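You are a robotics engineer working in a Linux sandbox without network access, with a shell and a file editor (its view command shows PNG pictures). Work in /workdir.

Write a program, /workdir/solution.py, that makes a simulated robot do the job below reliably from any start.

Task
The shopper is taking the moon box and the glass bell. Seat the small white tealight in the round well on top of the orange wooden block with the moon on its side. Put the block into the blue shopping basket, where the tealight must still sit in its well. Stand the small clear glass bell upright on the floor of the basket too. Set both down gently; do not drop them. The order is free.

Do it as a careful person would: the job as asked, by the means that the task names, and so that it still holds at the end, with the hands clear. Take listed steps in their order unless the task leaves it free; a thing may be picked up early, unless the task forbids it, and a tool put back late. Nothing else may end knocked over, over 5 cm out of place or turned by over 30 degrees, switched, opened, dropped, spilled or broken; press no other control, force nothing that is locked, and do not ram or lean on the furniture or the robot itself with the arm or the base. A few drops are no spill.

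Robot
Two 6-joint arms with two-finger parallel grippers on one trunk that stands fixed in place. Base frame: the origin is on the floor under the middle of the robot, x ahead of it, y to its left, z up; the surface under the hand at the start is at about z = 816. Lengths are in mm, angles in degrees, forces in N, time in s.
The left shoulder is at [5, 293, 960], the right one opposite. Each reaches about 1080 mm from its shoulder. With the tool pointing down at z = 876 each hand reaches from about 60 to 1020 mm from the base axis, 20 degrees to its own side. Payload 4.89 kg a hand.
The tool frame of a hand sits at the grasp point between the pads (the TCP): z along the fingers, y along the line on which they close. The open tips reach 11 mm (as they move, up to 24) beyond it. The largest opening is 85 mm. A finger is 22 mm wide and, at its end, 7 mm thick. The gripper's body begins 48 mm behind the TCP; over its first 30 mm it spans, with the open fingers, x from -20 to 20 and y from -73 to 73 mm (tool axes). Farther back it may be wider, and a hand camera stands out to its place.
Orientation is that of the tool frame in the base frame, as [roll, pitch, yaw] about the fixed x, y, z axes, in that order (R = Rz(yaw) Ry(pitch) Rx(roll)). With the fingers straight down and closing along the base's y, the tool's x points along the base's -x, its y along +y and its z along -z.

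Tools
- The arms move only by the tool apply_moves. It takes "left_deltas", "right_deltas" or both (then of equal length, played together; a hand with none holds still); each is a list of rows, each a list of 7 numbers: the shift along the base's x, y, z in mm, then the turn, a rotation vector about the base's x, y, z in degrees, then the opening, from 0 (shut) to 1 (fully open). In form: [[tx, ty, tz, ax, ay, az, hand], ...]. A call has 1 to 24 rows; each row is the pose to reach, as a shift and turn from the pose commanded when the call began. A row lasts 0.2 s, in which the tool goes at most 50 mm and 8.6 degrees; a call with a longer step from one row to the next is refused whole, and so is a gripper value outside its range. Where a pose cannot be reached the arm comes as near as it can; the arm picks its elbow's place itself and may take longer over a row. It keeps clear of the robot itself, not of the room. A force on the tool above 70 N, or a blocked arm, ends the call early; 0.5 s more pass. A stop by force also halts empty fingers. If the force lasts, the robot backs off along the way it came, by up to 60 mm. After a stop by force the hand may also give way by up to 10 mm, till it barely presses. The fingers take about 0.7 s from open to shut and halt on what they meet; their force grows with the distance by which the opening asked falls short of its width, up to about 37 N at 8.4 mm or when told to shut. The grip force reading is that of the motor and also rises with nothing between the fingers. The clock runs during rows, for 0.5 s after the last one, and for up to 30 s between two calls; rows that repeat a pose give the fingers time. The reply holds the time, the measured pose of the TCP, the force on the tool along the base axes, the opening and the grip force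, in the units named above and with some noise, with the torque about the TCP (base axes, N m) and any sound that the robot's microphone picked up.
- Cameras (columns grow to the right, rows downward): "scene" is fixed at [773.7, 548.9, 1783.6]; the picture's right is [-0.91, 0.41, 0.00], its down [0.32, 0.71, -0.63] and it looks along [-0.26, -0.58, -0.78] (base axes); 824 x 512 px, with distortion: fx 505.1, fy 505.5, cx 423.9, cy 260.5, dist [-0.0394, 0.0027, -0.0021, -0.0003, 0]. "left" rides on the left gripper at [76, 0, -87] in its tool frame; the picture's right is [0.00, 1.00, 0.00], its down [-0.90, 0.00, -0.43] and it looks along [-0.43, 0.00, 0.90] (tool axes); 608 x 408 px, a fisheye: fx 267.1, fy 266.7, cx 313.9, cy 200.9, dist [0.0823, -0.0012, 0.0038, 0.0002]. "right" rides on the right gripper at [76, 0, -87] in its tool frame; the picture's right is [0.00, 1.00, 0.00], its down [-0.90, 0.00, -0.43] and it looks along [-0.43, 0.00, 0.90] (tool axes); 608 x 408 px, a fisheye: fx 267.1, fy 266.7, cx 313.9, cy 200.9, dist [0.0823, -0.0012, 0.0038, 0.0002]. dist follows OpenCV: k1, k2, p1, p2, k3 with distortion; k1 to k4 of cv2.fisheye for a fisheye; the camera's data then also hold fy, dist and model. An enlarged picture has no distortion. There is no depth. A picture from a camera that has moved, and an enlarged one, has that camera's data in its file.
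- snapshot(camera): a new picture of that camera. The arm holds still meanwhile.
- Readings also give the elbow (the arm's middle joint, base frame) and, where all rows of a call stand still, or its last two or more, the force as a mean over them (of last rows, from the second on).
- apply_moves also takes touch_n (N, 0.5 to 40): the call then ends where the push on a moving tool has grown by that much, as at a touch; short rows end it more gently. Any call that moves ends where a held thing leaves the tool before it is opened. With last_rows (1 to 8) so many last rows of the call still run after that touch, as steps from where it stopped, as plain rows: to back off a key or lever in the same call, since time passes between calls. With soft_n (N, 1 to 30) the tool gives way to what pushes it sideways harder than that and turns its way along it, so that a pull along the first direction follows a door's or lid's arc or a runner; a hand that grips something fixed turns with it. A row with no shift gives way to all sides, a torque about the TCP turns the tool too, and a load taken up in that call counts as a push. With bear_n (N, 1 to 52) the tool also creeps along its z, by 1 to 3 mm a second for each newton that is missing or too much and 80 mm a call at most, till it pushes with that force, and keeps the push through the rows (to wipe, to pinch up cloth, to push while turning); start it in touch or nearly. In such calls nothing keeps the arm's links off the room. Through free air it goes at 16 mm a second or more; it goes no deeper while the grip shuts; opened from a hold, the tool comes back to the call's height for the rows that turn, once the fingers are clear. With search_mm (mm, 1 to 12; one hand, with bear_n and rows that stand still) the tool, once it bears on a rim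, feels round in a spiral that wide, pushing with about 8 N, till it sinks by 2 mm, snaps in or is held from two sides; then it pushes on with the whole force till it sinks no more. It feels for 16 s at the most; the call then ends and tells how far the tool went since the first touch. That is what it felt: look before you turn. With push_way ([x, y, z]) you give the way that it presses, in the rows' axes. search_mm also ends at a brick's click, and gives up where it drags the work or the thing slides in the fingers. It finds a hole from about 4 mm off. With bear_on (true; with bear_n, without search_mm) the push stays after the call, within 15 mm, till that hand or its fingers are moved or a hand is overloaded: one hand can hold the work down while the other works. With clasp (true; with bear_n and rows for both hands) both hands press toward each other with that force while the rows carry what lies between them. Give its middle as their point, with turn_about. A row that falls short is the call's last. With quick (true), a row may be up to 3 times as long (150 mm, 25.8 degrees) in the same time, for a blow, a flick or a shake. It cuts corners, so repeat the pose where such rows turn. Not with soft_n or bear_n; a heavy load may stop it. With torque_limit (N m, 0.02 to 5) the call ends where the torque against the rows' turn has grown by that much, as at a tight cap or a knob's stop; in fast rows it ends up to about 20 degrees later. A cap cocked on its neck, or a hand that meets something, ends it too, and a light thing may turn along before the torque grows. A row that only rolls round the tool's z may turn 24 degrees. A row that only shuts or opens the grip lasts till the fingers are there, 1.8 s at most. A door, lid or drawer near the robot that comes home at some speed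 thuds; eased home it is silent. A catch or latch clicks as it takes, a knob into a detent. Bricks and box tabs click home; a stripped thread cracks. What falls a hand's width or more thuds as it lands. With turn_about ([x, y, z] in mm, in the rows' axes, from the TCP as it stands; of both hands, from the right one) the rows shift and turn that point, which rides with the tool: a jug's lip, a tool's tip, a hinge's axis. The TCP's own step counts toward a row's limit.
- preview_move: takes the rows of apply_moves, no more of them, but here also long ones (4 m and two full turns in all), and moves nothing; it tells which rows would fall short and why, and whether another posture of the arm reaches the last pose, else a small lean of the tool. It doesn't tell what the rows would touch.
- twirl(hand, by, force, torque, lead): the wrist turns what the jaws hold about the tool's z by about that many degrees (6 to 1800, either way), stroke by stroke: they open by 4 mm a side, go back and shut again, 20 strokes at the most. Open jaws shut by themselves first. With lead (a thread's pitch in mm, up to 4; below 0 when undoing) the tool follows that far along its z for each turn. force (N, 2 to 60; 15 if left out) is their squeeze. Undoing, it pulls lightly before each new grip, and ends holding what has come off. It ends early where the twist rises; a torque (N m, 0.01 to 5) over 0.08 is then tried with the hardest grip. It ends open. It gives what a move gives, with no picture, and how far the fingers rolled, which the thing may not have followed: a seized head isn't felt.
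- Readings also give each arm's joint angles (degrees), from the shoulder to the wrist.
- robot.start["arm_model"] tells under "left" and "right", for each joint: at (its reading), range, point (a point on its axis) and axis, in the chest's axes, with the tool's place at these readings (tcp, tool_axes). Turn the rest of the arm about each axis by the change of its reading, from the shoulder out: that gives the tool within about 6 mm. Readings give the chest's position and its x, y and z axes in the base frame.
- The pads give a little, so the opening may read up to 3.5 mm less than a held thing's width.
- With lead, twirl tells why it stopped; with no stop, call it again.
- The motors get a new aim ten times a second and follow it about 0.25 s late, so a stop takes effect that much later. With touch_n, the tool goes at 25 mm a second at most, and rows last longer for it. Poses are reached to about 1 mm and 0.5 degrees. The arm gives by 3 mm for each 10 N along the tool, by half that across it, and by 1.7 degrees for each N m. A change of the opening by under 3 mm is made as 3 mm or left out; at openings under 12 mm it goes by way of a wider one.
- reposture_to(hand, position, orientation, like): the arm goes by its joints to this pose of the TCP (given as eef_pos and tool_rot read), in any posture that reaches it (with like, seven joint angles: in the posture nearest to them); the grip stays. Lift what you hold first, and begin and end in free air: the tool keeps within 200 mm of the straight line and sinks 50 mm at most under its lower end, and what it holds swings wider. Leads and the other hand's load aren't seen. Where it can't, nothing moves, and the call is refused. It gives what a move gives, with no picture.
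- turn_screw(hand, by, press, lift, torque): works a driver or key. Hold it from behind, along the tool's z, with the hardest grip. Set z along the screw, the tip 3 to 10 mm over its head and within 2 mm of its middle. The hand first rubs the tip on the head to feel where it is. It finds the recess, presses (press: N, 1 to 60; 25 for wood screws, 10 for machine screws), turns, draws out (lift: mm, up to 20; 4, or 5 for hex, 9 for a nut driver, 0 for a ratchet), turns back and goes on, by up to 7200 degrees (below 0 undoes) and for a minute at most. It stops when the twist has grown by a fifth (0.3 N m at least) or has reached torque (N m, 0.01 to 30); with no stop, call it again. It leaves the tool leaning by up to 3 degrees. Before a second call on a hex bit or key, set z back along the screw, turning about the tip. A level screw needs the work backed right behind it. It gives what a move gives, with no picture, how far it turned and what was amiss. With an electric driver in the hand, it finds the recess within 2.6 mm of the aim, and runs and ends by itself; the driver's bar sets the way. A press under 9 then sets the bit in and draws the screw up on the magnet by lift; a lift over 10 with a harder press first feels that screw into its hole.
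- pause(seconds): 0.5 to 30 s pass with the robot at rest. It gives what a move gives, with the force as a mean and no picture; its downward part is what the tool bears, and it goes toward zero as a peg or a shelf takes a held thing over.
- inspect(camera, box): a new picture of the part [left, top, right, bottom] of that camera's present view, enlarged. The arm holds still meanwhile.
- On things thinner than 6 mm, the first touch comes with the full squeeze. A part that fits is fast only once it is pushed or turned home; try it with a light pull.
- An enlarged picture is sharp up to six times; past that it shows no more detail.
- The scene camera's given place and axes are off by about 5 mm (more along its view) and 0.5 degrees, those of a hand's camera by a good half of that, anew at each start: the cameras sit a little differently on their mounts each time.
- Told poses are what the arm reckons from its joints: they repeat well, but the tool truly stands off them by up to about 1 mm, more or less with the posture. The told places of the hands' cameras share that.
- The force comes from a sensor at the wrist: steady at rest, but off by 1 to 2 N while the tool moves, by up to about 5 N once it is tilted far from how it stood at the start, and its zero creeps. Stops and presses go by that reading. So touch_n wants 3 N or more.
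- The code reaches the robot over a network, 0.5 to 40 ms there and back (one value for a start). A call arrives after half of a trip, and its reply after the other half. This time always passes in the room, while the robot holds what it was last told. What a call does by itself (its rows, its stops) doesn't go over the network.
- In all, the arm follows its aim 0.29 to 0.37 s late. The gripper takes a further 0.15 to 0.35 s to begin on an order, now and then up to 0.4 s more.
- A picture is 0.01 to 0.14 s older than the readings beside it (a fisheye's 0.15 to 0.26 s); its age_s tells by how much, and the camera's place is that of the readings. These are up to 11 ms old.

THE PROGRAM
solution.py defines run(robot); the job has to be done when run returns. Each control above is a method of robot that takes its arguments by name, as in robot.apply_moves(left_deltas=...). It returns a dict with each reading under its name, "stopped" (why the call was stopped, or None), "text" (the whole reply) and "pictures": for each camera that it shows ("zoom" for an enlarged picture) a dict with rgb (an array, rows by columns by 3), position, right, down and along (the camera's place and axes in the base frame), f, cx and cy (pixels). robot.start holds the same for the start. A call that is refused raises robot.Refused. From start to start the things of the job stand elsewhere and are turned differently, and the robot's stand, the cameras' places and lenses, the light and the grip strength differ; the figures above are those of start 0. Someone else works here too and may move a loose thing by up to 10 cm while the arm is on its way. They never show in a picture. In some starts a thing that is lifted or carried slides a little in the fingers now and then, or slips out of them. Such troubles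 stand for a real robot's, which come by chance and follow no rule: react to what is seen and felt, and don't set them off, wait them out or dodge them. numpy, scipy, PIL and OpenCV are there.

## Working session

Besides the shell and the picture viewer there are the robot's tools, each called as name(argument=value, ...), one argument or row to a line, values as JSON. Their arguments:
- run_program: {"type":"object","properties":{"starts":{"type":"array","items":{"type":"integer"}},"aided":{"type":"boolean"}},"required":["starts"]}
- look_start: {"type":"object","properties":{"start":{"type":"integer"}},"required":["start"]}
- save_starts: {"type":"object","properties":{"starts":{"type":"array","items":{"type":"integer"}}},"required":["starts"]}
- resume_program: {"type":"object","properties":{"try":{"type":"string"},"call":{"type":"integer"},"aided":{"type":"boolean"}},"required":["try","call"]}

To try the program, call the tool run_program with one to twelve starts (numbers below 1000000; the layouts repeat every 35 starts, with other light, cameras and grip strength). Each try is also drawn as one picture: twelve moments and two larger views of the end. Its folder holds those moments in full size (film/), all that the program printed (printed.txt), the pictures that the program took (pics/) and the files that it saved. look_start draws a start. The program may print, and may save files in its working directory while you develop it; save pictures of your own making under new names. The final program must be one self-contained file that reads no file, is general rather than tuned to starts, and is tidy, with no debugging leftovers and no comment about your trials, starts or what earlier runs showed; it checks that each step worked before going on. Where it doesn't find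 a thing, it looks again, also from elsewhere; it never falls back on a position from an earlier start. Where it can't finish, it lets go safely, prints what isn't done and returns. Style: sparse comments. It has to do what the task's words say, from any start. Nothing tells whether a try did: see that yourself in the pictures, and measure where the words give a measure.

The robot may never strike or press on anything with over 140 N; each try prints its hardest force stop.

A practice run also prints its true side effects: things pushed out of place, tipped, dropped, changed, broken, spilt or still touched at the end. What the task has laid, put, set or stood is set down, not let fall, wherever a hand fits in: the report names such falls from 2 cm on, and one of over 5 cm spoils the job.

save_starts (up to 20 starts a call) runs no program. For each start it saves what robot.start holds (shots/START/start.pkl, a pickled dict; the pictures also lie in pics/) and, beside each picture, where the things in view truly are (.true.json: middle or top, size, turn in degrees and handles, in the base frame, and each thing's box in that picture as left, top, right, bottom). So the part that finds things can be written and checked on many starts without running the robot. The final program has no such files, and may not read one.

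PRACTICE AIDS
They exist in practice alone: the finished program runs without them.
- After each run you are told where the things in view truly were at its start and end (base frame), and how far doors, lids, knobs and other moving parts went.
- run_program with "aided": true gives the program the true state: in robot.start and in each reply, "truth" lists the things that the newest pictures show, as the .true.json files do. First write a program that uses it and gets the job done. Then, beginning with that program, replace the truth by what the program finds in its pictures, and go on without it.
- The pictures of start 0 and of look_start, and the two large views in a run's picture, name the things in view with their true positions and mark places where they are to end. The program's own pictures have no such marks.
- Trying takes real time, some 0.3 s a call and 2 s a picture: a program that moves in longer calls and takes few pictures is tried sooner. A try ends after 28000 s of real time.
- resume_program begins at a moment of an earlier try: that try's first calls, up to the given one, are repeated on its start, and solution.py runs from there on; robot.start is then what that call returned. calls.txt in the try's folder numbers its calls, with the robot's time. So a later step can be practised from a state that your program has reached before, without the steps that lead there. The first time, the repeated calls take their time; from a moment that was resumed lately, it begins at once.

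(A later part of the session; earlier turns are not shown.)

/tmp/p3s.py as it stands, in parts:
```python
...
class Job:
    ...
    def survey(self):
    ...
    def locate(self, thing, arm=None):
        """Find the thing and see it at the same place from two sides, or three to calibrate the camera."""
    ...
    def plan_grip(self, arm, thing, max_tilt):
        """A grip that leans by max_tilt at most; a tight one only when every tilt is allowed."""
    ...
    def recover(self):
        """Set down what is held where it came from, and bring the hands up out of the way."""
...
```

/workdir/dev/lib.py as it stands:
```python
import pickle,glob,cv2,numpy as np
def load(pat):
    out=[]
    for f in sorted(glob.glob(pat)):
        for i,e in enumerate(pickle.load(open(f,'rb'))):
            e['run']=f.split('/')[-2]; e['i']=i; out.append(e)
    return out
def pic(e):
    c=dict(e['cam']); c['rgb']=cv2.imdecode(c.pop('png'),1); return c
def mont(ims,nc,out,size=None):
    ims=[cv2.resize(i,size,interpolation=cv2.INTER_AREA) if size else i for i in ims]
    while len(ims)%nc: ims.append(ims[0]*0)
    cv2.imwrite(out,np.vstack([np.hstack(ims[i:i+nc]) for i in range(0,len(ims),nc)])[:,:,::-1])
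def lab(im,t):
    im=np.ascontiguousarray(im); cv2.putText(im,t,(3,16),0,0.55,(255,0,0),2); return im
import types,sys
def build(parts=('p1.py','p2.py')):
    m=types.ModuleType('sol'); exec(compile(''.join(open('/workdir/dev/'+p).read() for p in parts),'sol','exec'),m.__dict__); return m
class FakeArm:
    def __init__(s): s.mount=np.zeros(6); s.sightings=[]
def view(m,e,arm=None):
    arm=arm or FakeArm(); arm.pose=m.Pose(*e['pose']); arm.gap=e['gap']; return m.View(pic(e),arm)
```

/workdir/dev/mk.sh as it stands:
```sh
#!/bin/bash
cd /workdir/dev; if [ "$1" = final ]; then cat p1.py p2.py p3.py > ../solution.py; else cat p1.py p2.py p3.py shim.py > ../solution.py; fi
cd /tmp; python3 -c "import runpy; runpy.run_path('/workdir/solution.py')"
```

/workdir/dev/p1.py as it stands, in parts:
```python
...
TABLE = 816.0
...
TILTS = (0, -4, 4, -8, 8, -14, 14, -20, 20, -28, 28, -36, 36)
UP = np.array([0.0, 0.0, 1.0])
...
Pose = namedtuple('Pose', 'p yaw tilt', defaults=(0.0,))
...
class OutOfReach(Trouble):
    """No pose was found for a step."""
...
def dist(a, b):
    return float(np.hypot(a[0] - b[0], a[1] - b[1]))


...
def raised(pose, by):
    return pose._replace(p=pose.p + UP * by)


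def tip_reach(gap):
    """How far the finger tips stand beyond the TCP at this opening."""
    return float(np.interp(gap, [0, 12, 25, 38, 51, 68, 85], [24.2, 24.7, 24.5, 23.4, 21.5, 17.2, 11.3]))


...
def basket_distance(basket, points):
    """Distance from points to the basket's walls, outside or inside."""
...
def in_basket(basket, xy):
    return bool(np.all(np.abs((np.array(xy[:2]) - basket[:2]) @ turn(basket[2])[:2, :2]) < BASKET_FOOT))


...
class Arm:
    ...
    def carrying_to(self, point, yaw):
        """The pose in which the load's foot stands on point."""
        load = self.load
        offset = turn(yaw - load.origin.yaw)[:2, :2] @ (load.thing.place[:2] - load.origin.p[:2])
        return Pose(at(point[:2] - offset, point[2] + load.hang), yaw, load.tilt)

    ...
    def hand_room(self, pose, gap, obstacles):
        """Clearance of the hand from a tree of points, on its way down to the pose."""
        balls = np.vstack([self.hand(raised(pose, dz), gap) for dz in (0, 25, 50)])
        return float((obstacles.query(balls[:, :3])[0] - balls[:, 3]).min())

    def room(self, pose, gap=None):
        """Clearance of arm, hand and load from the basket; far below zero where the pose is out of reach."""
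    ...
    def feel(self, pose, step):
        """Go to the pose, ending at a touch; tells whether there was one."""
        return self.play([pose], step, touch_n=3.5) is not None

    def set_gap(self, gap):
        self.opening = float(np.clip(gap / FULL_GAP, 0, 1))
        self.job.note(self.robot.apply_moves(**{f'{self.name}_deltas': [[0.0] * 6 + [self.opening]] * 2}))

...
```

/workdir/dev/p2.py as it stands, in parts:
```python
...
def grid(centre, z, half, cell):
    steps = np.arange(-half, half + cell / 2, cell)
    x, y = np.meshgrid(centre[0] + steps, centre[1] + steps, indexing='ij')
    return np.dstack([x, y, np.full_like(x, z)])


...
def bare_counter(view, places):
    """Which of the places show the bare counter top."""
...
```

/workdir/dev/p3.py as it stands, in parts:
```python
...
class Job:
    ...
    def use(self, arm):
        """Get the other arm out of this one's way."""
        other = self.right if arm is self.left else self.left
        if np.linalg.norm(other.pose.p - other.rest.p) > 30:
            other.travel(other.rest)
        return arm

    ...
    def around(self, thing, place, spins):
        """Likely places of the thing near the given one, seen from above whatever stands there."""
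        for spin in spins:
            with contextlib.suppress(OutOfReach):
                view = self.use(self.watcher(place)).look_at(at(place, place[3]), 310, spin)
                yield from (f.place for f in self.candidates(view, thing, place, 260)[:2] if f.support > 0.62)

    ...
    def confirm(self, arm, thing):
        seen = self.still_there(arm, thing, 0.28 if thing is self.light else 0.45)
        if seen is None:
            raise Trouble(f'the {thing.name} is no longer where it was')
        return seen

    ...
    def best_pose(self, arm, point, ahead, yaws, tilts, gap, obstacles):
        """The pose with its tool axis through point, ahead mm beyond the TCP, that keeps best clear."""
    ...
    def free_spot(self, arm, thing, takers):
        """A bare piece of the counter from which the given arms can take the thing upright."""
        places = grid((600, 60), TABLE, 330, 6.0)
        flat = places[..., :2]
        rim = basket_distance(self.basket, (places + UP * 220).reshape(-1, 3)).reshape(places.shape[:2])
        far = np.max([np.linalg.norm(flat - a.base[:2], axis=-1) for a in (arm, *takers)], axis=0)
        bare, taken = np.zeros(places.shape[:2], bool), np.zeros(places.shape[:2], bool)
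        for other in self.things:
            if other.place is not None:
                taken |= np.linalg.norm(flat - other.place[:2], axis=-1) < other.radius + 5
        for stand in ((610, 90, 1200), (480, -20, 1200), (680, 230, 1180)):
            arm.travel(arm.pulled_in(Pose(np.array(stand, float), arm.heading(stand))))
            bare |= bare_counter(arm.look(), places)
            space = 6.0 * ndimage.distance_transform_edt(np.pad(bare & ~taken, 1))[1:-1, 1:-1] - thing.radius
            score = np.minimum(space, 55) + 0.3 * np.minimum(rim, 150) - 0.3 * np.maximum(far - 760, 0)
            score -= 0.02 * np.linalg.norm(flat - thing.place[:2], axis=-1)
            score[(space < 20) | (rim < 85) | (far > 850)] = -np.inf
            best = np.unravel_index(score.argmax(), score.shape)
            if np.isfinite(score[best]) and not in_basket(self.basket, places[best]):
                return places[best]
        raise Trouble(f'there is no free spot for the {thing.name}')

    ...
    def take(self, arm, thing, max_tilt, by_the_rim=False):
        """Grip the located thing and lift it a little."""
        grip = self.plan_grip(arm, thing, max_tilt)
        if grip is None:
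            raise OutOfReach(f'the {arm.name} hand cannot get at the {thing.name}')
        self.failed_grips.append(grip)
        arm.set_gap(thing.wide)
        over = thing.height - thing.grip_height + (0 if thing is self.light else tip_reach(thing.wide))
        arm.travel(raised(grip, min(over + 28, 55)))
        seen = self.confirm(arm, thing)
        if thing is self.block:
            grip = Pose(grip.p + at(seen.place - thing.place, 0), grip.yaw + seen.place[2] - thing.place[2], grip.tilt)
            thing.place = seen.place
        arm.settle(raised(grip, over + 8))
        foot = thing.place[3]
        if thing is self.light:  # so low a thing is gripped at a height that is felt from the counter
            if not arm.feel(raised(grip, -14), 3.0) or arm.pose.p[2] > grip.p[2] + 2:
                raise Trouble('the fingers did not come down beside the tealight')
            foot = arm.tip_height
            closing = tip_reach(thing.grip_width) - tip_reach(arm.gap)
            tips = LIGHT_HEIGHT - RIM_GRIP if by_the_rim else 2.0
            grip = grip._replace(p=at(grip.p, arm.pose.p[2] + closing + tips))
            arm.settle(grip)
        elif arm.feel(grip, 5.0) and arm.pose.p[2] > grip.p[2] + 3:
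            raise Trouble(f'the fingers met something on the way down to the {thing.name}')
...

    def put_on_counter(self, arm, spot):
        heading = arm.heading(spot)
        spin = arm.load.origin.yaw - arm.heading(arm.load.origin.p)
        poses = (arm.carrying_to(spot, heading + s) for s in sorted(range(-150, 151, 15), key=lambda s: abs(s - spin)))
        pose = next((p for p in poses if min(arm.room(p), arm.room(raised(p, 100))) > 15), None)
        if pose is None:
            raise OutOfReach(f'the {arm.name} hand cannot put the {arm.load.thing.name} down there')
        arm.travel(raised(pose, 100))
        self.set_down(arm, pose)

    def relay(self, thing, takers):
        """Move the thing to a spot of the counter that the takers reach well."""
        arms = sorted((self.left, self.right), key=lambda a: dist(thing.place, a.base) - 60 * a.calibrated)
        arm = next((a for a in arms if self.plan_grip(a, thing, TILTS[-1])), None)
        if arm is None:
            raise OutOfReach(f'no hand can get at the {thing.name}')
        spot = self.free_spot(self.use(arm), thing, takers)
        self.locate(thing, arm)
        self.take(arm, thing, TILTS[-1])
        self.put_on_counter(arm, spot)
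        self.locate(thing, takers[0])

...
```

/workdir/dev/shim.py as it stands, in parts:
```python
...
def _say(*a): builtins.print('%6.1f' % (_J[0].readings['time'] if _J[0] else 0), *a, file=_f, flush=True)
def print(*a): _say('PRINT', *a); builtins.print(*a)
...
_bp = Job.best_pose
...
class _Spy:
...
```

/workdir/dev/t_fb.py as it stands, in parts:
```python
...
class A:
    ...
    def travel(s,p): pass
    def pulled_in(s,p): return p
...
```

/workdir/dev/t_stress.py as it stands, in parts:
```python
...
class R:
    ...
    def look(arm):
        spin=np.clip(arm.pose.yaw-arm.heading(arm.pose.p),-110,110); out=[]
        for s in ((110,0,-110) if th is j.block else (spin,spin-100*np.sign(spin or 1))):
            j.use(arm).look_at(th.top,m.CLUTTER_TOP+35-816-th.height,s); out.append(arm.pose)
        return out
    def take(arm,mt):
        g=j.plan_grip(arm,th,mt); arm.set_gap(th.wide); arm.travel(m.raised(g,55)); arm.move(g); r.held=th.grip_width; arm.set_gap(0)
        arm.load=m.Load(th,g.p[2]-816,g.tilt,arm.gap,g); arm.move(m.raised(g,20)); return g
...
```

```bash
cd /workdir/dev; d=../runs/018_start758265; awk '$1>=157 && $1<=166 || $1>=210 && $1<=241' $d/out.txt | grep -v best_pose | cut -c1-150; cat > /tmp/v.py <<'E'
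import sys; sys.path.insert(0,'/workdir/dev')
from lib import *
L=load('/workdir/runs/018_start758265/log.pkl')
S=[e for e in L if abs(e['pose'][2])>20]
mont([lab(pic(e)['rgb'],'%d t=%.0f'%(e['i'],e['t'])) for e in S],2,'/tmp/c2.png')
E
python3 /tmp/v.py
```

```text
 158.6 look left 14 Pose[658.1, -34.4, 879.1] -57 -28
 158.6 still_there left tealight 0.28 -> Fit[662.6, -42.6, 0.0, 816.0] 1.00/1.00 
 163.6 feel left Pose[657.5, -34.1, 823.9] -57 -28 3.00 -> True Pose[657.2, -34.1, 838.8] -58 -28
 164.4 look left 15 Pose[657.5, -34.1, 843.3] -57 -28
 164.4 still_there left tealight 0.28 -> None 
 164.4 PRINT Trouble: the tealight is no longer where it was.
 211.5 look left 26 Pose[657.9, -34.2, 878.8] -57 -28
 211.5 still_there left tealight 0.28 -> Fit[662.5, -42.8, 0.0, 816.0] 1.00/1.00 
 215.8 feel left Pose[657.7, -34.1, 823.9] -57 -28 3.00 -> True Pose[658.7, -34.1, 838.8] -57 -28
 217.4 look left 27 Pose[657.3, -33.9, 843.5] -57 -28
 217.4 still_there left tealight 0.28 -> Fit[663.0, -45.2, 0.0, 816.0] 0.39/0.93 
 217.4   truth tealight [663.0, -43.0, 824.0] 132.0 tilt 0 [657.2, -33.9, 843.6] [330.3, -450.7, 1280.2]
 218.9 set_gap left 0 -> None 37.5
 218.9   truth tealight [664.0, -43.0, 845.0] 132.0 tilt 0 [658.3, -34.8, 863.5] [330.3, -450.6, 1280.2]
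 220.1 take left tealight 36 -> None 
 220.1   truth tealight [702.0, 84.0, 925.0] 142.0 tilt 1 [695.4, 91.6, 944.2] [330.3, -450.8, 1280.1]
 223.6   truth tealight [702.0, 84.0, 841.0] 142.0 tilt 0 [694.9, 91.2, 860.4] [330.3, -450.7, 1280.2]
 227.6 feel left Pose[695.1, 91.3, 860.2] -47 -28 5.00 -> False Pose[694.9, 91.2, 860.4] -47 -28
 227.6   truth tealight [702.0, 84.0, 838.0] 142.0 tilt 0 [694.9, 91.3, 857.3] [330.3, -450.7, 1280.1]
 227.6   truth moon box [560.0, 154.0, 855.0] 169.0 tilt 0 [694.9, 91.3, 857.3] [330.3, -450.7, 1280.1]
 229.0 feel left Pose[695.1, 91.3, 836.2] -47 -28 1.50 -> True Pose[694.9, 91.3, 857.3] -47 -28
 229.0   truth tealight [702.0, 84.0, 844.0] 142.0 tilt 0 [694.9, 91.0, 862.6] [330.3, -450.7, 1280.1]
 229.8   truth tealight [702.0, 84.0, 838.0] 142.0 tilt 0 [695.5, 91.0, 856.5] [330.3, -450.7, 1280.1]
 231.6 feel left Pose[695.1, 91.3, 836.2] -47 -28 1.50 -> True Pose[695.5, 91.0, 856.5] -47 -28
 231.6   truth tealight [702.0, 84.0, 824.0] 142.0 tilt 0 [695.4, 91.0, 856.4] [330.3, -450.7, 1280.2]
 233.0 set_gap left 54.00 -> None 54.3
 234.8 set_down left Pose[695.1, 91.3, 844.2] -47 -28 -> None 
 237.0 look left 28 Pose[702.8, 83.6, 963.3] -47 -0
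 237.0 sight left tealight [702.4, 83.7, 10.4, 816.0] -30.27 -> Fit[701.8, 83.9, 10.4, 816.0] 1.00/1.00 
 241.0 look left 29 Pose[701.7, 83.6, 963.0] 53 -0
 241.0 sight left tealight [701.8, 83.9, 10.4, 816.0] 69.73 -> Fit[701.3, 83.2, 10.4, 816.0] 1.00/1.00 
 241.0 accept left tealight [Fit[701.8, 83.9, 10.4, 816.0] 1.00/1.00 Fit[701.3, 83.2, 10.4, 816.0] 1.00/1.00] -> True [3.5, 3.0, -0.7, -0.1, 0.1, 0.0]
 241.0 relay tealight [left] -> None 
 241.0 plan_grip left tealight 4 -> Pose[700.1, 84.0, 840.3] -17 -4 
```

View /tmp/c2.png

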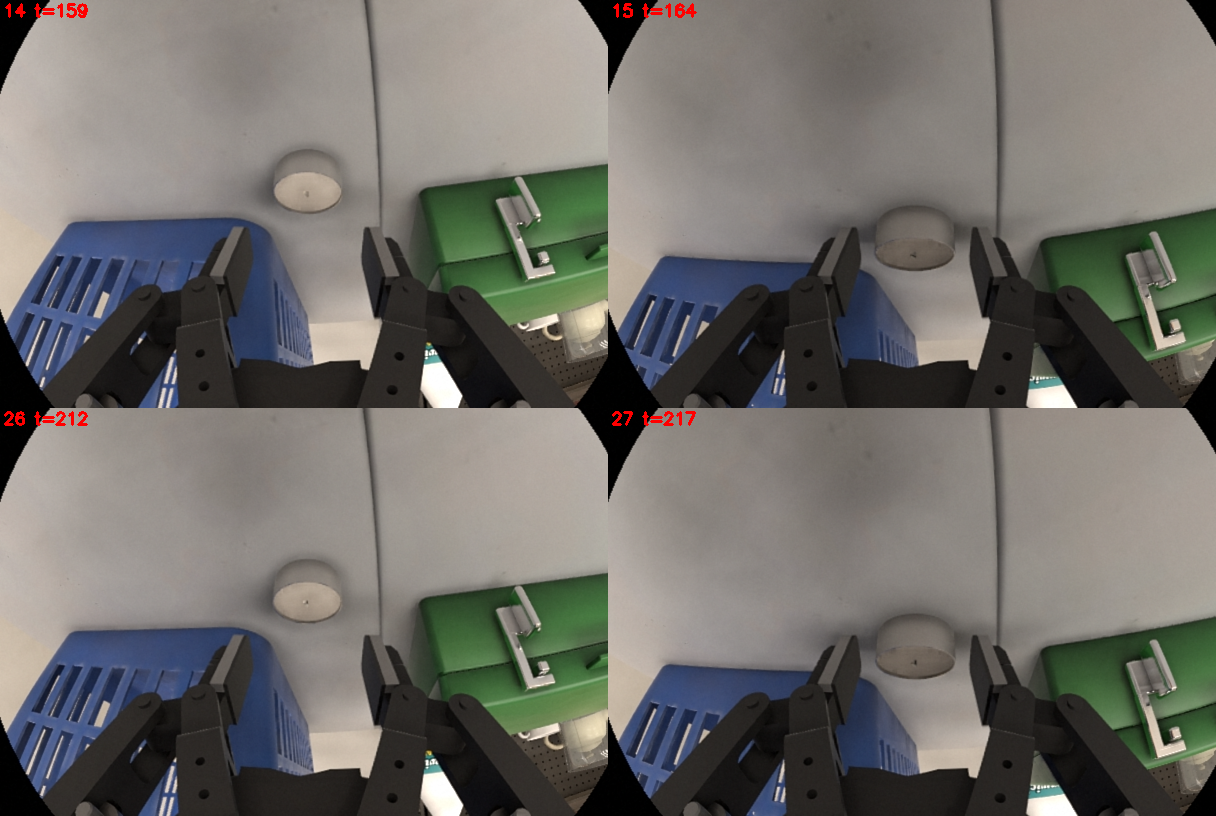

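```bash
cd /workdir/dev && cp p3.py p3_v3.py && python3 - <<'E'
s=open('p3.py').read()
def rep(a,b):
    global s
    assert s.count(a)==1,a
    s=s.replace(a,b)
rep("if not arm.feel(raised(grip, -14), 3.0) or arm.pose.p[2] > grip.p[2] + 2:","if not arm.feel(raised(grip, -14), 3.0) or arm.tip_height > foot + 7:")
rep("""        self.confirm(arm, thing)
        arm.set_gap(0)
""","""        if thing is not self.light or by_the_rim:  # a leaning hand sees too little of the tealight from here
            self.confirm(arm, thing)
        arm.set_gap(0)
""")
rep('''        """A bare piece of the counter from which the given arms can take the thing upright."""''',
    '''        """A bare piece of the counter from which the given arms can take the thing upright, and what is around."""''')
rep("""                return places[best]
""","""                return places[best], cKDTree(np.vstack([places[~bare | taken] + UP * z for z in range(10, 100, 20)]))
""")
rep("""    def put_on_counter(self, arm, spot):
        heading = arm.heading(spot)
        spin = arm.load.origin.yaw - arm.heading(arm.load.origin.p)
        poses = (arm.carrying_to(spot, heading + s) for s in sorted(range(-150, 151, 15), key=lambda s: abs(s - spin)))
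        pose = next((p for p in poses if min(arm.room(p), arm.room(raised(p, 100))) > 15), None)
        if pose is None:
            raise OutOfReach(f'the {arm.name} hand cannot put the {arm.load.thing.name} down there')
        arm.travel(raised(pose, 100))
""","""    def put_on_counter(self, arm, spot, obstacles):
        load, yaws = arm.load, arm.heading(spot) + np.arange(-150, 151, 15)
        best = self.best_pose(arm, spot + UP * load.hang, 0.0, yaws, [load.tilt], load.thing.wide, obstacles)
        if best is None:
            raise OutOfReach(f'the {arm.name} hand cannot put the {load.thing.name} down there')
        pose = arm.carrying_to(spot, best.yaw)
        arm.travel(arm.pulled_in(raised(pose, 100)))
""")
rep("spot = self.free_spot(self.use(arm), thing, takers)","spot, obstacles = self.free_spot(self.use(arm), thing, takers)")
rep("self.put_on_counter(arm, spot)\n","self.put_on_counter(arm, spot, obstacles)\n")
open('p3.py','w').write(s)
E
cat inject.py; grep -n "free_spot\|put_on_counter" t_stress.py
```

```text
_SC = {378: ('tealight', 5), 362: ('tealight', 8), 361: ('tealight', 3), 450: ('none', 0), 429: ('none', 0)}
_run0 = run
_take0, _grip0 = Job.take, Job.plan_grip
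_st = dict(armed=None, used=False, sc=None, slid=set())
def _take(j, arm, thing, *a, **k):
    _take0(j, arm, thing, *a, **k)
    if _st['sc'][0] == thing.name and not _st['used']: _st['armed'] = arm
    elif False:
        _st['slid'].add(thing.name)
        if thing is j.light: thing.place[:2] += 5.0 * turn(arm.pose.yaw)[:2, 0]
        else: arm.load = arm.load._replace(hang=arm.load.hang - 12)
Job.take = _take
def _grip(j, arm, thing, max_tilt):
    if _st['sc'][0] == 'tilt' and thing.name not in _st['slid'] and arm is (j.left if thing is j.light else j.right if thing is j.bell else arm):
        if max_tilt < 30: return None
        bp = j.best_pose
        j.best_pose = lambda a, p, ah, y, t, g, o: bp(a, p, ah, y, [28, -28], g, o)
        g = _grip0(j, arm, thing, max_tilt); del j.best_pose
        return g
    return _grip0(j, arm, thing, max_tilt)
Job.plan_grip = _grip
_put0 = Job.put_on_counter
def _put(j, arm, spot): _st['slid'].add(arm.load.thing.name); _put0(j, arm, spot)
Job.put_on_counter = _put
class _Inj:
    def __init__(s, r): s._r = r
    def __getattr__(s, n): return getattr(s._r, n)
    def apply_moves(s, **k):
        arm = _st['armed']
        if arm is None: return s._r.apply_moves(**k)
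        _st.update(armed=None, used=True); key = arm.name + '_deltas'
        if _st['sc'][1]: s._r.apply_moves(**{key: k[key][:_st['sc'][1]]})
        s._r.apply_moves(**{key: [[0] * 6 + [min(1, (arm.gap + 22) / 85)]] * 2})
        r = s._r.apply_moves(**{key: [[0] * 6 + [0]] * 2}); r['stopped'] = 'INJECTED'
        return r
def run(robot):
    _st['sc'] = _SC[round(robot.start['left_eef_pos'][0])]; builtins.print('scenario', _st['sc'])
    _run0(_Inj(robot))
59:        j.set_down=lambda *a:None; j.put_on_counter(arm,np.array([520,100,816.]))
```

```bash
cd /workdir/dev && sed -i 's/j.put_on_counter(arm,np.array(\[520,100,816.\]))/j.put_on_counter(arm,np.array([520,100,816.]),m.cKDTree(np.zeros((1,3))))/' t_stress.py && sed -n 1,12p t_stress.py | cut -c1-160; cat > inject2.py <<'E'

# dev: the robot first puts one thing at an awkward spot itself, then forgets where it is
_run0 = run
def _prelude(j):
    key = int(j.robot.start['left_eef_pos'][0] * 10); rng = np.random.default_rng(key)
    thing = j.things[(0, 0, 1, 2, 2)[key % 5]]
    j.survey(); j.locate(j.block, j.left)
    arm = j.left if thing is not j.bell else min((j.left, j.right), key=lambda a: dist(a.base, thing.place))
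    if arm is j.right: j.locate(j.block, arm)
    j.locate(thing, arm); old = thing.place.copy()
    places = grid((600, 60), TABLE, 400, 5.0); bare = np.zeros(places.shape[:2], bool)
    for stand in ((610, 20, 1200), (480, -100, 1200), (700, 200, 1180)):
        j.use(arm).travel(arm.pulled_in(Pose(np.array(stand, float), arm.heading(stand)))); bare |= bare_counter(arm.look(), places)
    for o in j.things: bare &= np.linalg.norm(places[..., :2] - o.place[:2], axis=-1) > o.radius
    space = 5.0 * ndimage.distance_transform_edt(bare) - thing.radius
    rim = basket_distance(j.basket, (places + UP * 220).reshape(-1, 3)).reshape(bare.shape)
    obst = cKDTree(np.vstack([places[~bare & (rim > 0)] + UP * 10] + [o.surface for o in j.things if o is not thing]))
    ok = (space > 10) & (rim > 0) & (np.linalg.norm(places[..., :2] - old[:2], axis=-1) < 260) & (places[..., 0] > 450)
    spots = places[ok][np.argsort(rim[ok] + rng.uniform(0, 25, ok.sum()))][::8]
    ahead = tip_reach(thing.grip_width) - 2 if thing is j.light else 0.0
    for spot in spots[:40]:
        if in_basket(j.basket, spot): continue
        p = _bp(j, arm, spot + UP * thing.grip_height, ahead, arm.heading(spot) + np.arange(-150, 151, 15), TILTS, thing.wide, obst)
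        if p is None or arm.room(p, thing.wide) < 12 or arm.hand_room(p, thing.wide, obst) < 8: continue
        bp = j.best_pose; j.best_pose = lambda a, pt, ah, y, t, g, o: bp(a, pt, ah, y, [p.tilt], g, o)
        j.locate(thing, arm); g = j.plan_grip(arm, thing, 8)
        if g: j.take(arm, thing, 36)
        del j.best_pose
        if not g: continue
        j.put_on_counter(arm, spot, obst); j.recover(); arm.travel(arm.rest)
        builtins.print('moved', thing.name, np.round(spot), 'tilt', p.tilt); _say('PRELUDE over'); break
    thing.place = old
def run(robot):
    j = _J[0] = Job(_Spy(robot))
    try:
        try: _prelude(j)
        except Trouble as t: builtins.print('prelude trouble', t); j.recover()
        j.run()
    finally: pickle.dump(_log, open('log.pkl', 'wb')); _say('cpu', _time.process_time())
E
./mk.sh
```

```text
from lib import *
import json,time,sys,multiprocessing as mp
from scipy.spatial.transform import Rotation as Ro
m=build(('p1.py','p2.py','p3.py'))
m.Arm.look=lambda s:None
class R:
    class Refused(Exception): pass
    def __init__(s,n): s.start=pickle.load(open(f'/workdir/shots/{n}/start.pkl','rb')); s.st={k:v for k,v in s.start.items() if k.startswith(('left','right'))}
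    def apply_moves(s,**k):
        for a in ('left','right'):
            if a+'_deltas' in k:
                rows=np.array(k[a+'_deltas']); d=np.diff(np.vstack([np.zeros(7),rows]),axis=0); assert len(rows)<=24 and np.linalg.norm(d[:,:3],axis=1).max()<=5
```

resume_program(
  try="016_start758265",
  call=36,
  aided=true,
)

```text
start 758265: the program ran to its end; ended at 342 s after 138 calls; force stops 0; side effects: none; picture: runs/019_start758265/film.png
truly, at the start (base frame, mm): tealight middle [655.0, 39.0, 824.0], turned 144.0 degrees; moon box candle well top [561.0, 153.0, 864.0], turned 164.0 degrees; moon box middle [561.0, 153.0, 855.0], turned 169.0 degrees; shopping basket middle [677.0, -302.0, 931.0], turned -53.0 degrees; glass bell middle [426.0, -105.0, 852.0], turned -108.0 degrees; basket top [677.0, -302.0, 820.0], turned -53.0 degrees; shopping basket left handle middle [580.0, -172.0, 1050.0], turned to 90.0 degrees (shut 90.0, open -12.0)
truly, at the end (base frame, mm): tealight middle [703.0, -381.0, 876.0], turned 29.0 degrees; moon box candle well top [704.0, -382.0, 868.0], turned 119.0 degrees; moon box middle [704.0, -382.0, 859.0], turned 124.0 degrees; shopping basket middle [677.0, -302.0, 931.0], turned -53.0 degrees; basket top [677.0, -302.0, 820.0], turned -53.0 degrees; shopping basket left handle middle [580.0, -172.0, 1050.0], turned to 90.0 degrees (shut 90.0, open -12.0)
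truly, parts that move: shopping basket left handle turns from 90 (shut) to -12 (open) degrees: 90 at the start, 90 to 90 on the way, 90 at the end; cash box catch turns from 0 (shut) to 90 (open) degrees: 0 at the start, 0 to 0 on the way, 0 at the end; cash box lid turns from 0 (shut) to 100 (open) degrees: -0 at the start, -0 to -0 on the way, -0 at the end; spray bottle trigger turns from 0 (shut) to 20 (open) degrees: -0 at the start, -0 to -0 on the way, -0 at the end; shopping basket right handle turns from 90 (shut) to -12 (open) degrees: 90 at the start, 90 to 90 on the way, 90 at the end; cloth drawer slides from 0 (shut) to 340 (open) mm: 0 at the start, 0 to 0 on the way, 0 at the end
Done.
```

```bash
cd /workdir; cp dev/final_1.py solution.py; d=$(ls -d runs/019*); grep "feel\|PRINT\|plan_grip\|STOP\|best_pose.*-28" $d/out.txt | sed 's/\[-.*object at.*> ->/->/' | cut -c1-150 | head -14
```

```text
 118.1 plan_grip left moon box 0 -> Pose[560.3, 153.3, 876.0] -101 0 
 118.1 plan_grip right moon box 4 -> Pose[560.3, 153.3, 876.0] -11 0 
 124.8 plan_grip left tealight 4 -> None 
 124.8 best_pose left [663.0, -42.6, 819.0] 21.40 -> Pose[660.0, -33.0, 837.9] -72 -28 CLEAR 13
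 124.8 plan_grip left tealight 36 -> Pose[660.0, -33.0, 837.9] -72 -28 
 150.8 best_pose left [662.9, -42.6, 819.0] 21.40 -> Pose[657.5, -34.2, 837.9] -57 -28 CLEAR 19
 150.8 plan_grip left tealight 36 -> Pose[657.5, -34.2, 837.9] -57 -28 
 159.8 feel left Pose[657.5, -34.2, 823.9] -57 -28 3.00 -> True Pose[657.4, -33.8, 838.7] -57 -28
 164.7 best_pose left [690.0, 90.0, 844.4] 0.00 -> Pose[690.0, 90.0, 844.4] -122 -28 CLEAR 22
 173.2 feel left Pose[695.3, 98.5, 860.4] -122 -28 5.00 -> False Pose[695.3, 98.3, 860.4] -122 -28
 176.4 feel left Pose[695.3, 98.5, 836.4] -122 -28 1.50 -> True Pose[695.2, 98.4, 843.7] -122 -28
 185.8 plan_grip left tealight 4 -> Pose[688.3, 90.7, 840.3] -47 -4 
 195.1 feel left Pose[688.3, 90.7, 826.3] -47 -4 3.00 -> True Pose[688.4, 90.7, 836.7] -47 -4
 210.8 feel left Pose[559.1, 154.4, 911.2] -44 -4 1.50 -> True Pose[558.6, 154.0, 917.4] -45 -4
```

```bash
cd /workdir/dev; grep "truth glass" ../runs/019*/out.txt | tail -1 | cut -c1-80; cat p1.py p2.py p3.py shim.py inject2.py > ../solution.py; python3 - <<'E'
import pickle,glob
for n in range(35):
    s=pickle.load(open(f'/workdir/shots/{n}/start.pkl','rb')); print(n,'ttmbb'[int(s['left_eef_pos'][0]*10)%5],end='; ')
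E
(OMP_NUM_THREADS=1 python3 t_stress.py "range(420)" edge 2>&1 | tail -5 | cut -c1-300)
```

```text
 328.5   truth glass bell [621.0, -258.0, 856.0] -158.0 tilt 0 [330.6, 449.9, 12
0 m; 1 t; 2 t; 3 m; 4 t; 5 t; 6 t; 7 t; 8 b; 9 m; 10 m; 11 m; 12 m; 13 b; 14 m; 15 b; 16 m; 17 m; 18 t; 19 m; 20 b; 21 t; 22 b; 23 b; 24 t; 25 m; 26 b; 27 t; 28 m; 29 b; 30 b; 31 t; 32 b; 33 m; 34 b; Counter({'skip': 307, 'direct': 64, 'relay0': 32, 'relay14': 6, 'relay28': 6, 'relay20': 4, 'relay8': 1})
```

run_program(
  starts=[1,2,24,17,25,28,8,20,26],
  aided=true,
)

```text
start 1: the program ran to its end; ended at 323 s after 168 calls; force stops 0; side effects: none; picture: runs/020_start1/film.png
truly, at the start (base frame, mm): tealight middle [718.0, 50.0, 824.0], turned 143.0 degrees; moon box candle well top [570.0, 89.0, 864.0], turned -38.0 degrees; moon box middle [570.0, 89.0, 855.0], turned -33.0 degrees; shopping basket middle [643.0, -282.0, 931.0], turned -55.0 degrees; glass bell middle [410.0, -69.0, 852.0], turned 118.0 degrees; basket top [643.0, -282.0, 820.0], turned -55.0 degrees; shopping basket left handle middle [551.0, -149.0, 1050.0], turned to 90.0 degrees (shut 90.0, open -12.0)
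truly, at the end (base frame, mm): tealight middle [675.0, -355.0, 876.0], turned 121.0 degrees; moon box candle well top [674.0, -355.0, 868.0], turned -60.0 degrees; moon box middle [674.0, -355.0, 859.0], turned -55.0 degrees; shopping basket middle [643.0, -282.0, 931.0], turned -55.0 degrees; glass bell middle [602.0, -222.0, 856.0], turned 124.0 degrees; basket top [643.0, -282.0, 820.0], turned -55.0 degrees; shopping basket left handle middle [551.0, -149.0, 1050.0], turned to 90.0 degrees (shut 90.0, open -12.0)
truly, parts that move: shopping basket left handle turns from 90 (shut) to -12 (open) degrees: 90 at the start, 90 to 90 on the way, 90 at the end; shopping basket right handle turns from 90 (shut) to -12 (open) degrees: 90 at the start, 90 to 90 on the way, 90 at the end; cash box catch turns from 0 (shut) to 90 (open) degrees: 0 at the start, 0 to 0 on the way, 0 at the end; cash box lid turns from 0 (shut) to 100 (open) degrees: -0 at the start, -0 to -0 on the way, -0 at the end; cloth drawer slides from 0 (shut) to 340 (open) mm: 0 at the start, 0 to 0 on the way, 0 at the end; ink pad lid turns from 0 (shut) to 180 (open) degrees: 180 at the start, 180 to 180 on the way, 180 at the end; spray bottle trigger turns from 0 (shut) to 20 (open) degrees: -0 at the start, -0 to -0 on the way, -0 at the end
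prelude trouble the left hand cannot put the tealight down there
Done.

start 2: the program ran to its end; ended at 353 s after 180 calls; force stops 0; side effects: none; picture: runs/020_start2/film.png
truly, at the start (base frame, mm): tealight middle [723.0, 170.0, 824.0], turned -90.0 degrees; moon box candle well top [665.0, 55.0, 864.0], turned -175.0 degrees; moon box middle [665.0, 55.0, 855.0], turned -170.0 degrees; shopping basket middle [643.0, -316.0, 931.0], turned -46.0 degrees; glass bell middle [440.0, -37.0, 852.0], turned -22.0 degrees; basket top [643.0, -316.0, 820.0], turned -46.0 degrees; shopping basket left handle middle [532.0, -198.0, 1050.0], turned to 90.0 degrees (shut 90.0, open -12.0); shopping basket right handle middle [755.0, -432.0, 1050.0], turned to 90.0 degrees (shut 90.0, open -12.0)
truly, at the end (base frame, mm): tealight middle [685.0, -383.0, 876.0], turned 53.0 degrees; moon box candle well top [685.0, -384.0, 868.0], turned -141.0 degrees; moon box middle [685.0, -384.0, 859.0], turned -136.0 degrees; shopping basket middle [643.0, -316.0, 931.0], turned -46.0 degrees; glass bell middle [582.0, -275.0, 856.0], turned -70.0 degrees; basket top [643.0, -316.0, 820.0], turned -46.0 degrees; shopping basket left handle middle [532.0, -198.0, 1050.0], turned to 90.0 degrees (shut 90.0, open -12.0)
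truly, parts that move: shopping basket left handle turns from 90 (shut) to -12 (open) degrees: 90 at the start, 90 to 90 on the way, 90 at the end; shopping basket right handle turns from 90 (shut) to -12 (open) degrees: 90 at the start, 90 to 90 on the way, 90 at the end; cash box catch turns from 0 (shut) to 90 (open) degrees: 0 at the start, 0 to 0 on the way, 0 at the end; cash box lid turns from 0 (shut) to 100 (open) degrees: -0 at the start, -0 to -0 on the way, -0 at the end; cloth drawer slides from 0 (shut) to 340 (open) mm: 0 at the start, 0 to 0 on the way, 0 at the end; ink pad lid turns from 0 (shut) to 180 (open) degrees: 180 at the start, 180 to 180 on the way, 180 at the end; spray bottle trigger turns from 0 (shut) to 20 (open) degrees: -0 at the start, -0 to -0 on the way, -0 at the end
moved tealight [620. -60. 816.] tilt -36
Done.

start 24: the program ran to its end; ended at 314 s after 166 calls; force stops 0; side effects: none; picture: runs/020_start24/film.png
truly, at the start (base frame, mm): tealight middle [634.0, 160.0, 824.0], turned -162.0 degrees; moon box candle well top [615.0, 38.0, 864.0], turned 14.0 degrees; moon box middle [615.0, 38.0, 855.0], turned 19.0 degrees; shopping basket middle [723.0, -369.0, 931.0], turned -45.0 degrees; glass bell middle [429.0, -262.0, 852.0], turned 30.0 degrees; basket top [723.0, -369.0, 820.0], turned -45.0 degrees; shopping basket left handle middle [609.0, -254.0, 1050.0], turned to 90.0 degrees (shut 90.0, open -12.0)
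truly, at the end (base frame, mm): tealight middle [671.0, -321.0, 876.0], turned 44.0 degrees; moon box candle well top [670.0, -322.0, 868.0], turned -140.0 degrees; moon box middle [670.0, -322.0, 859.0], turned -135.0 degrees; shopping basket middle [723.0, -369.0, 931.0], turned -45.0 degrees; glass bell middle [743.0, -459.0, 856.0], turned -64.0 degrees; shopping basket left handle middle [609.0, -254.0, 1050.0], turned to 90.0 degrees (shut 90.0, open -12.0)
truly, parts that move: shopping basket left handle turns from 90 (shut) to -12 (open) degrees: 90 at the start, 90 to 90 on the way, 90 at the end; shopping basket right handle turns from 90 (shut) to -12 (open) degrees: 90 at the start, 90 to 90 on the way, 90 at the end; cash box catch turns from 0 (shut) to 90 (open) degrees: 0 at the start, 0 to 0 on the way, 0 at the end; cash box lid turns from 0 (shut) to 100 (open) degrees: -0 at the start, -0 to -0 on the way, -0 at the end; cloth drawer slides from 0 (shut) to 340 (open) mm: 0 at the start, 0 to 0 on the way, 0 at the end; ink pad lid turns from 0 (shut) to 180 (open) degrees: 180 at the start, 180 to 180 on the way, 180 at the end; spray bottle trigger turns from 0 (shut) to 20 (open) degrees: -0 at the start, -0 to -0 on the way, -0 at the end
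prelude trouble the tealight is no longer where it was
Trouble: the fingers did not close on the tealight.
Trouble: the fingers did not close on the tealight.
Done.

start 17: the program ran to its end; ended at 287 s after 151 calls; force stops 0; side effects: none; picture: runs/020_start17/film.png
truly, at the start (base frame, mm): tealight middle [673.0, 283.0, 824.0], turned 45.0 degrees; moon box candle well top [625.0, 84.0, 864.0], turned 156.0 degrees; moon box middle [625.0, 84.0, 855.0], turned 161.0 degrees; shopping basket middle [613.0, -300.0, 931.0], turned -48.0 degrees; glass bell middle [491.0, -13.0, 852.0], turned -144.0 degrees; basket top [613.0, -300.0, 820.0], turned -48.0 degrees; shopping basket left handle middle [505.0, -180.0, 1050.0], turned to 90.0 degrees (shut 90.0, open -12.0); shopping basket right handle middle [723.0, -420.0, 1050.0], turned to 90.0 degrees (shut 90.0, open -12.0)
truly, at the end (base frame, mm): tealight middle [550.0, -257.0, 876.0], turned 157.0 degrees; moon box candle well top [552.0, -258.0, 868.0], turned -53.0 degrees; moon box middle [552.0, -258.0, 859.0], turned -48.0 degrees; shopping basket middle [613.0, -300.0, 931.0], turned -48.0 degrees; glass bell middle [631.0, -390.0, 856.0], turned 151.0 degrees; basket top [613.0, -300.0, 820.0], turned -48.0 degrees; shopping basket left handle middle [505.0, -180.0, 1050.0], turned to 90.0 degrees (shut 90.0, open -12.0)
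truly, parts that move: shopping basket left handle turns from 90 (shut) to -12 (open) degrees: 90 at the start, 90 to 90 on the way, 90 at the end; shopping basket right handle turns from 90 (shut) to -12 (open) degrees: 90 at the start, 90 to 90 on the way, 90 at the end; cash box catch turns from 0 (shut) to 90 (open) degrees: 0 at the start, 0 to 0 on the way, 0 at the end; cash box lid turns from 0 (shut) to 100 (open) degrees: -0 at the start, -0 to -0 on the way, -0 at the end; cloth drawer slides from 0 (shut) to 340 (open) mm: 0 at the start, 0 to 0 on the way, 0 at the end; ink pad lid turns from 0 (shut) to 180 (open) degrees: 180 at the start, 180 to 180 on the way, 180 at the end
prelude trouble the moon box is no longer where it was
Trouble: the fingers did not close on the tealight.
Done.

start 25: the program ran to its end; ended at 264 s after 143 calls; force stops 0; side effects: none; picture: runs/020_start25/film.png
truly, at the start (base frame, mm): tealight middle [655.0, 39.0, 824.0], turned 144.0 degrees; moon box candle well top [561.0, 154.0, 864.0], turned 164.0 degrees; moon box middle [561.0, 154.0, 855.0], turned 169.0 degrees; shopping basket middle [677.0, -302.0, 931.0], turned -53.0 degrees; glass bell middle [426.0, -105.0, 852.0], turned -108.0 degrees; basket top [677.0, -302.0, 820.0], turned -53.0 degrees; shopping basket left handle middle [580.0, -172.0, 1050.0], turned to 90.0 degrees (shut 90.0, open -12.0)
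truly, at the end (base frame, mm): tealight middle [718.0, -376.0, 876.0], turned 112.0 degrees; moon box candle well top [718.0, -375.0, 868.0], turned 122.0 degrees; moon box middle [718.0, -375.0, 859.0], turned 127.0 degrees; shopping basket middle [677.0, -302.0, 931.0], turned -53.0 degrees; glass bell middle [628.0, -255.0, 856.0], turned -155.0 degrees; basket top [677.0, -302.0, 820.0], turned -53.0 degrees; shopping basket left handle middle [580.0, -172.0, 1050.0], turned to 90.0 degrees (shut 90.0, open -12.0)
truly, parts that move: shopping basket left handle turns from 90 (shut) to -12 (open) degrees: 90 at the start, 90 to 90 on the way, 90 at the end; shopping basket right handle turns from 90 (shut) to -12 (open) degrees: 90 at the start, 90 to 90 on the way, 90 at the end; cash box catch turns from 0 (shut) to 90 (open) degrees: 0 at the start, 0 to 0 on the way, 0 at the end; cash box lid turns from 0 (shut) to 100 (open) degrees: -0 at the start, -0 to -0 on the way, -0 at the end; cloth drawer slides from 0 (shut) to 340 (open) mm: 0 at the start, 0 to 0 on the way, 0 at the end; spray bottle trigger turns from 0 (shut) to 20 (open) degrees: -0 at the start, -0 to -0 on the way, -0 at the end
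prelude trouble the left hand cannot put the moon box down there
Done.

start 28: the program ran to its end; ended at 291 s after 158 calls; force stops 0; side effects: none; picture: runs/020_start28/film.png
truly, at the start (base frame, mm): tealight middle [747.0, 270.0, 824.0], turned 72.0 degrees; moon box candle well top [610.0, 98.0, 864.0], turned 80.0 degrees; moon box middle [610.0, 98.0, 855.0], turned 85.0 degrees; shopping basket middle [641.0, -338.0, 931.0], turned -32.0 degrees; glass bell middle [726.0, 8.0, 852.0], turned 87.0 degrees; basket top [641.0, -338.0, 820.0], turned -32.0 degrees; shopping basket left handle middle [504.0, -251.0, 1050.0], turned to 90.0 degrees (shut 90.0, open -12.0)
truly, at the end (base frame, mm): tealight middle [565.0, -311.0, 876.0], turned 28.0 degrees; moon box candle well top [566.0, -312.0, 868.0], turned 53.0 degrees; moon box middle [566.0, -312.0, 859.0], turned 58.0 degrees; shopping basket middle [641.0, -338.0, 931.0], turned -32.0 degrees; glass bell middle [695.0, -391.0, 856.0], turned 91.0 degrees; basket top [641.0, -338.0, 820.0], turned -32.0 degrees; shopping basket left handle middle [504.0, -251.0, 1050.0], turned to 90.0 degrees (shut 90.0, open -12.0)
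truly, parts that move: shopping basket left handle turns from 90 (shut) to -12 (open) degrees: 90 at the start, 90 to 90 on the way, 90 at the end; shopping basket right handle turns from 90 (shut) to -12 (open) degrees: 90 at the start, 90 to 90 on the way, 90 at the end; cash box catch turns from 0 (shut) to 90 (open) degrees: 0 at the start, 0 to 0 on the way, 0 at the end; cash box lid turns from 0 (shut) to 100 (open) degrees: -0 at the start, -0 to -0 on the way, -0 at the end; cloth drawer slides from 0 (shut) to 340 (open) mm: 0 at the start, 0 to 0 on the way, 0 at the end; ink pad lid turns from 0 (shut) to 180 (open) degrees: 180 at the start, 180 to 180 on the way, 180 at the end; spray bottle trigger turns from 0 (shut) to 20 (open) degrees: -0 at the start, -0 to -0 on the way, -0 at the end
prelude trouble the left hand cannot put the moon box down there
Trouble: the tealight is no longer where it was.
Done.

start 8: the program ran to its end; ended at 354 s after 176 calls; force stops 0; side effects: none; picture: runs/020_start8/film.png
truly, at the start (base frame, mm): tealight middle [718.0, 200.0, 824.0], turned 121.0 degrees; moon box candle well top [646.0, 9.0, 864.0], turned -140.0 degrees; moon box middle [646.0, 9.0, 855.0], turned -135.0 degrees; shopping basket middle [741.0, -362.0, 931.0], turned 140.0 degrees; glass bell middle [492.0, -194.0, 852.0], turned -23.0 degrees; basket top [741.0, -362.0, 820.0], turned 140.0 degrees; shopping basket right handle middle [617.0, -258.0, 1050.0], turned to 90.0 degrees (shut 90.0, open -12.0)
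truly, at the end (base frame, mm): tealight middle [789.0, -415.0, 876.0], turned 122.0 degrees; moon box candle well top [788.0, -415.0, 868.0], turned -136.0 degrees; moon box middle [788.0, -415.0, 859.0], turned -131.0 degrees; shopping basket middle [741.0, -362.0, 931.0], turned 140.0 degrees; basket top [741.0, -362.0, 820.0], turned 140.0 degrees; shopping basket right handle middle [617.0, -258.0, 1050.0], turned to 90.0 degrees (shut 90.0, open -12.0)
truly, parts that move: shopping basket right handle turns from 90 (shut) to -12 (open) degrees: 90 at the start, 90 to 90 on the way, 90 at the end; shopping basket left handle turns from 90 (shut) to -12 (open) degrees: 90 at the start, 90 to 90 on the way, 90 at the end; cash box catch turns from 0 (shut) to 90 (open) degrees: 0 at the start, 0 to 0 on the way, 0 at the end; cash box lid turns from 0 (shut) to 100 (open) degrees: -0 at the start, -0 to -0 on the way, -0 at the end; cloth drawer slides from 0 (shut) to 340 (open) mm: 0 at the start, 0 to 0 on the way, 0 at the end; ink pad lid turns from 0 (shut) to 180 (open) degrees: 180 at the start, 180 to 180 on the way, 180 at the end; spray bottle trigger turns from 0 (shut) to 20 (open) degrees: -0 at the start, -0 to -0 on the way, -0 at the end
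moved glass bell [ 495. -300.  816.] tilt -36
Done.

start 20: the program ran to its end; ended at 359 s after 175 calls; force stops 0; side effects: none; picture: runs/020_start20/film.png
truly, at the start (base frame, mm): tealight middle [680.0, 142.0, 824.0], turned -19.0 degrees; moon box candle well top [510.0, 76.0, 864.0], turned -124.0 degrees; moon box middle [510.0, 76.0, 855.0], turned -119.0 degrees; shopping basket middle [711.0, -403.0, 931.0], turned 136.0 degrees; glass bell middle [449.0, -129.0, 852.0], turned 126.0 degrees; basket top [711.0, -403.0, 820.0], turned 136.0 degrees; shopping basket right handle middle [595.0, -291.0, 1050.0], turned to 90.0 degrees (shut 90.0, open -12.0)
truly, at the end (base frame, mm): tealight middle [754.0, -461.0, 876.0], turned -75.0 degrees; moon box candle well top [755.0, -462.0, 868.0], turned -139.0 degrees; moon box middle [755.0, -462.0, 859.0], turned -134.0 degrees; shopping basket middle [711.0, -403.0, 931.0], turned 136.0 degrees; glass bell middle [648.0, -358.0, 856.0], turned 31.0 degrees; shopping basket right handle middle [595.0, -291.0, 1050.0], turned to 90.0 degrees (shut 90.0, open -12.0)
truly, parts that move: shopping basket right handle turns from 90 (shut) to -12 (open) degrees: 90 at the start, 90 to 90 on the way, 90 at the end; shopping basket left handle turns from 90 (shut) to -12 (open) degrees: 90 at the start, 90 to 90 on the way, 90 at the end; cash box catch turns from 0 (shut) to 90 (open) degrees: 0 at the start, 0 to 0 on the way, 0 at the end; cash box lid turns from 0 (shut) to 100 (open) degrees: -0 at the start, -0 to -0 on the way, -0 at the end; cloth drawer slides from 0 (shut) to 340 (open) mm: 0 at the start, 0 to 0 on the way, 0 at the end; ink pad lid turns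 from 0 (shut) to 180 (open) degrees: 180 at the start, 180 to 180 on the way, 180 at the end; spray bottle trigger turns from 0 (shut) to 20 (open) degrees: -0 at the start, -0 to -0 on the way, -0 at the end
moved glass bell [ 555. -240.  816.] tilt -36
Done.

start 26: the program ran to its end; ended at 407 s after 201 calls; force stops 0; side effects: none; picture: runs/020_start26/film.png
truly, at the start (base frame, mm): tealight middle [839.0, 416.0, 824.0], turned -32.0 degrees; moon box candle well top [808.0, 229.0, 864.0], turned 173.0 degrees; moon box middle [808.0, 229.0, 855.0], turned 178.0 degrees; shopping basket middle [769.0, -310.0, 931.0], turned 150.0 degrees; glass bell middle [610.0, 105.0, 852.0], turned -178.0 degrees; basket top [769.0, -310.0, 820.0], turned 150.0 degrees; shopping basket right handle middle [628.0, -231.0, 1050.0], turned to 90.0 degrees (shut 90.0, open -12.0)
truly, at the end (base frame, mm): moon box candle well top [833.0, -364.0, 868.0], turned -125.0 degrees; moon box middle [833.0, -364.0, 859.0], turned -120.0 degrees; shopping basket middle [769.0, -310.0, 931.0], turned 150.0 degrees; glass bell middle [704.0, -290.0, 856.0], turned 102.0 degrees; basket top [769.0, -310.0, 820.0], turned 150.0 degrees; shopping basket right handle middle [628.0, -231.0, 1050.0], turned to 90.0 degrees (shut 90.0, open -12.0)
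truly, parts that move: shopping basket right handle turns from 90 (shut) to -12 (open) degrees: 90 at the start, 90 to 90 on the way, 90 at the end; shopping basket left handle turns from 90 (shut) to -12 (open) degrees: 90 at the start, 90 to 90 on the way, 90 at the end; cash box catch turns from 0 (shut) to 90 (open) degrees: 0 at the start, 0 to 0 on the way, 0 at the end; cash box lid turns from 0 (shut) to 100 (open) degrees: -0 at the start, -0 to -0 on the way, -0 at the end; cloth drawer slides from 0 (shut) to 340 (open) mm: 0 at the start, 0 to 0 on the way, 0 at the end; ink pad lid turns from 0 (shut) to 180 (open) degrees: 180 at the start, 180 to 180 on the way, 180 at the end; spray bottle trigger turns from 0 (shut) to 20 (open) degrees: -0 at the start, -0 to -0 on the way, -0 at the end
moved glass bell [665. -80. 816.] tilt -36
Done.
```

```bash
cd /workdir; cp dev/final_1.py solution.py; for d in runs/020*; do echo $d; sed -n '/PRELUDE/,$p' $d/out.txt | grep "STOP\|relay\|plan_grip.* 36 \|1.50 ->" | sed 's/Pose//g' | cut -c8-110 | grep -v "relay" | awk '/plan_grip/{printf "[%s tilt %s] ",$3,$NF} /feel/{gsub(/[\],]/,""); printf "%.0f ",$(NF-2)-$5} /STOP/{print}'; echo; done
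```

```text
runs/020_start1

runs/020_start17

runs/020_start2
[tealight tilt None] [tealight tilt -28] [tealight tilt -28] 7 5 8 8 
runs/020_start20
6 8 [glass tilt -36] [glass tilt -36] 8 8 
runs/020_start24

runs/020_start25

runs/020_start26
[moon tilt 0] [moon tilt 0] 8 6 8 [glass tilt None] [glass tilt -36] [glass tilt -36] 8 8 
runs/020_start28

runs/020_start8
7 8 [glass tilt -36] [glass tilt -36] 8 8 
```

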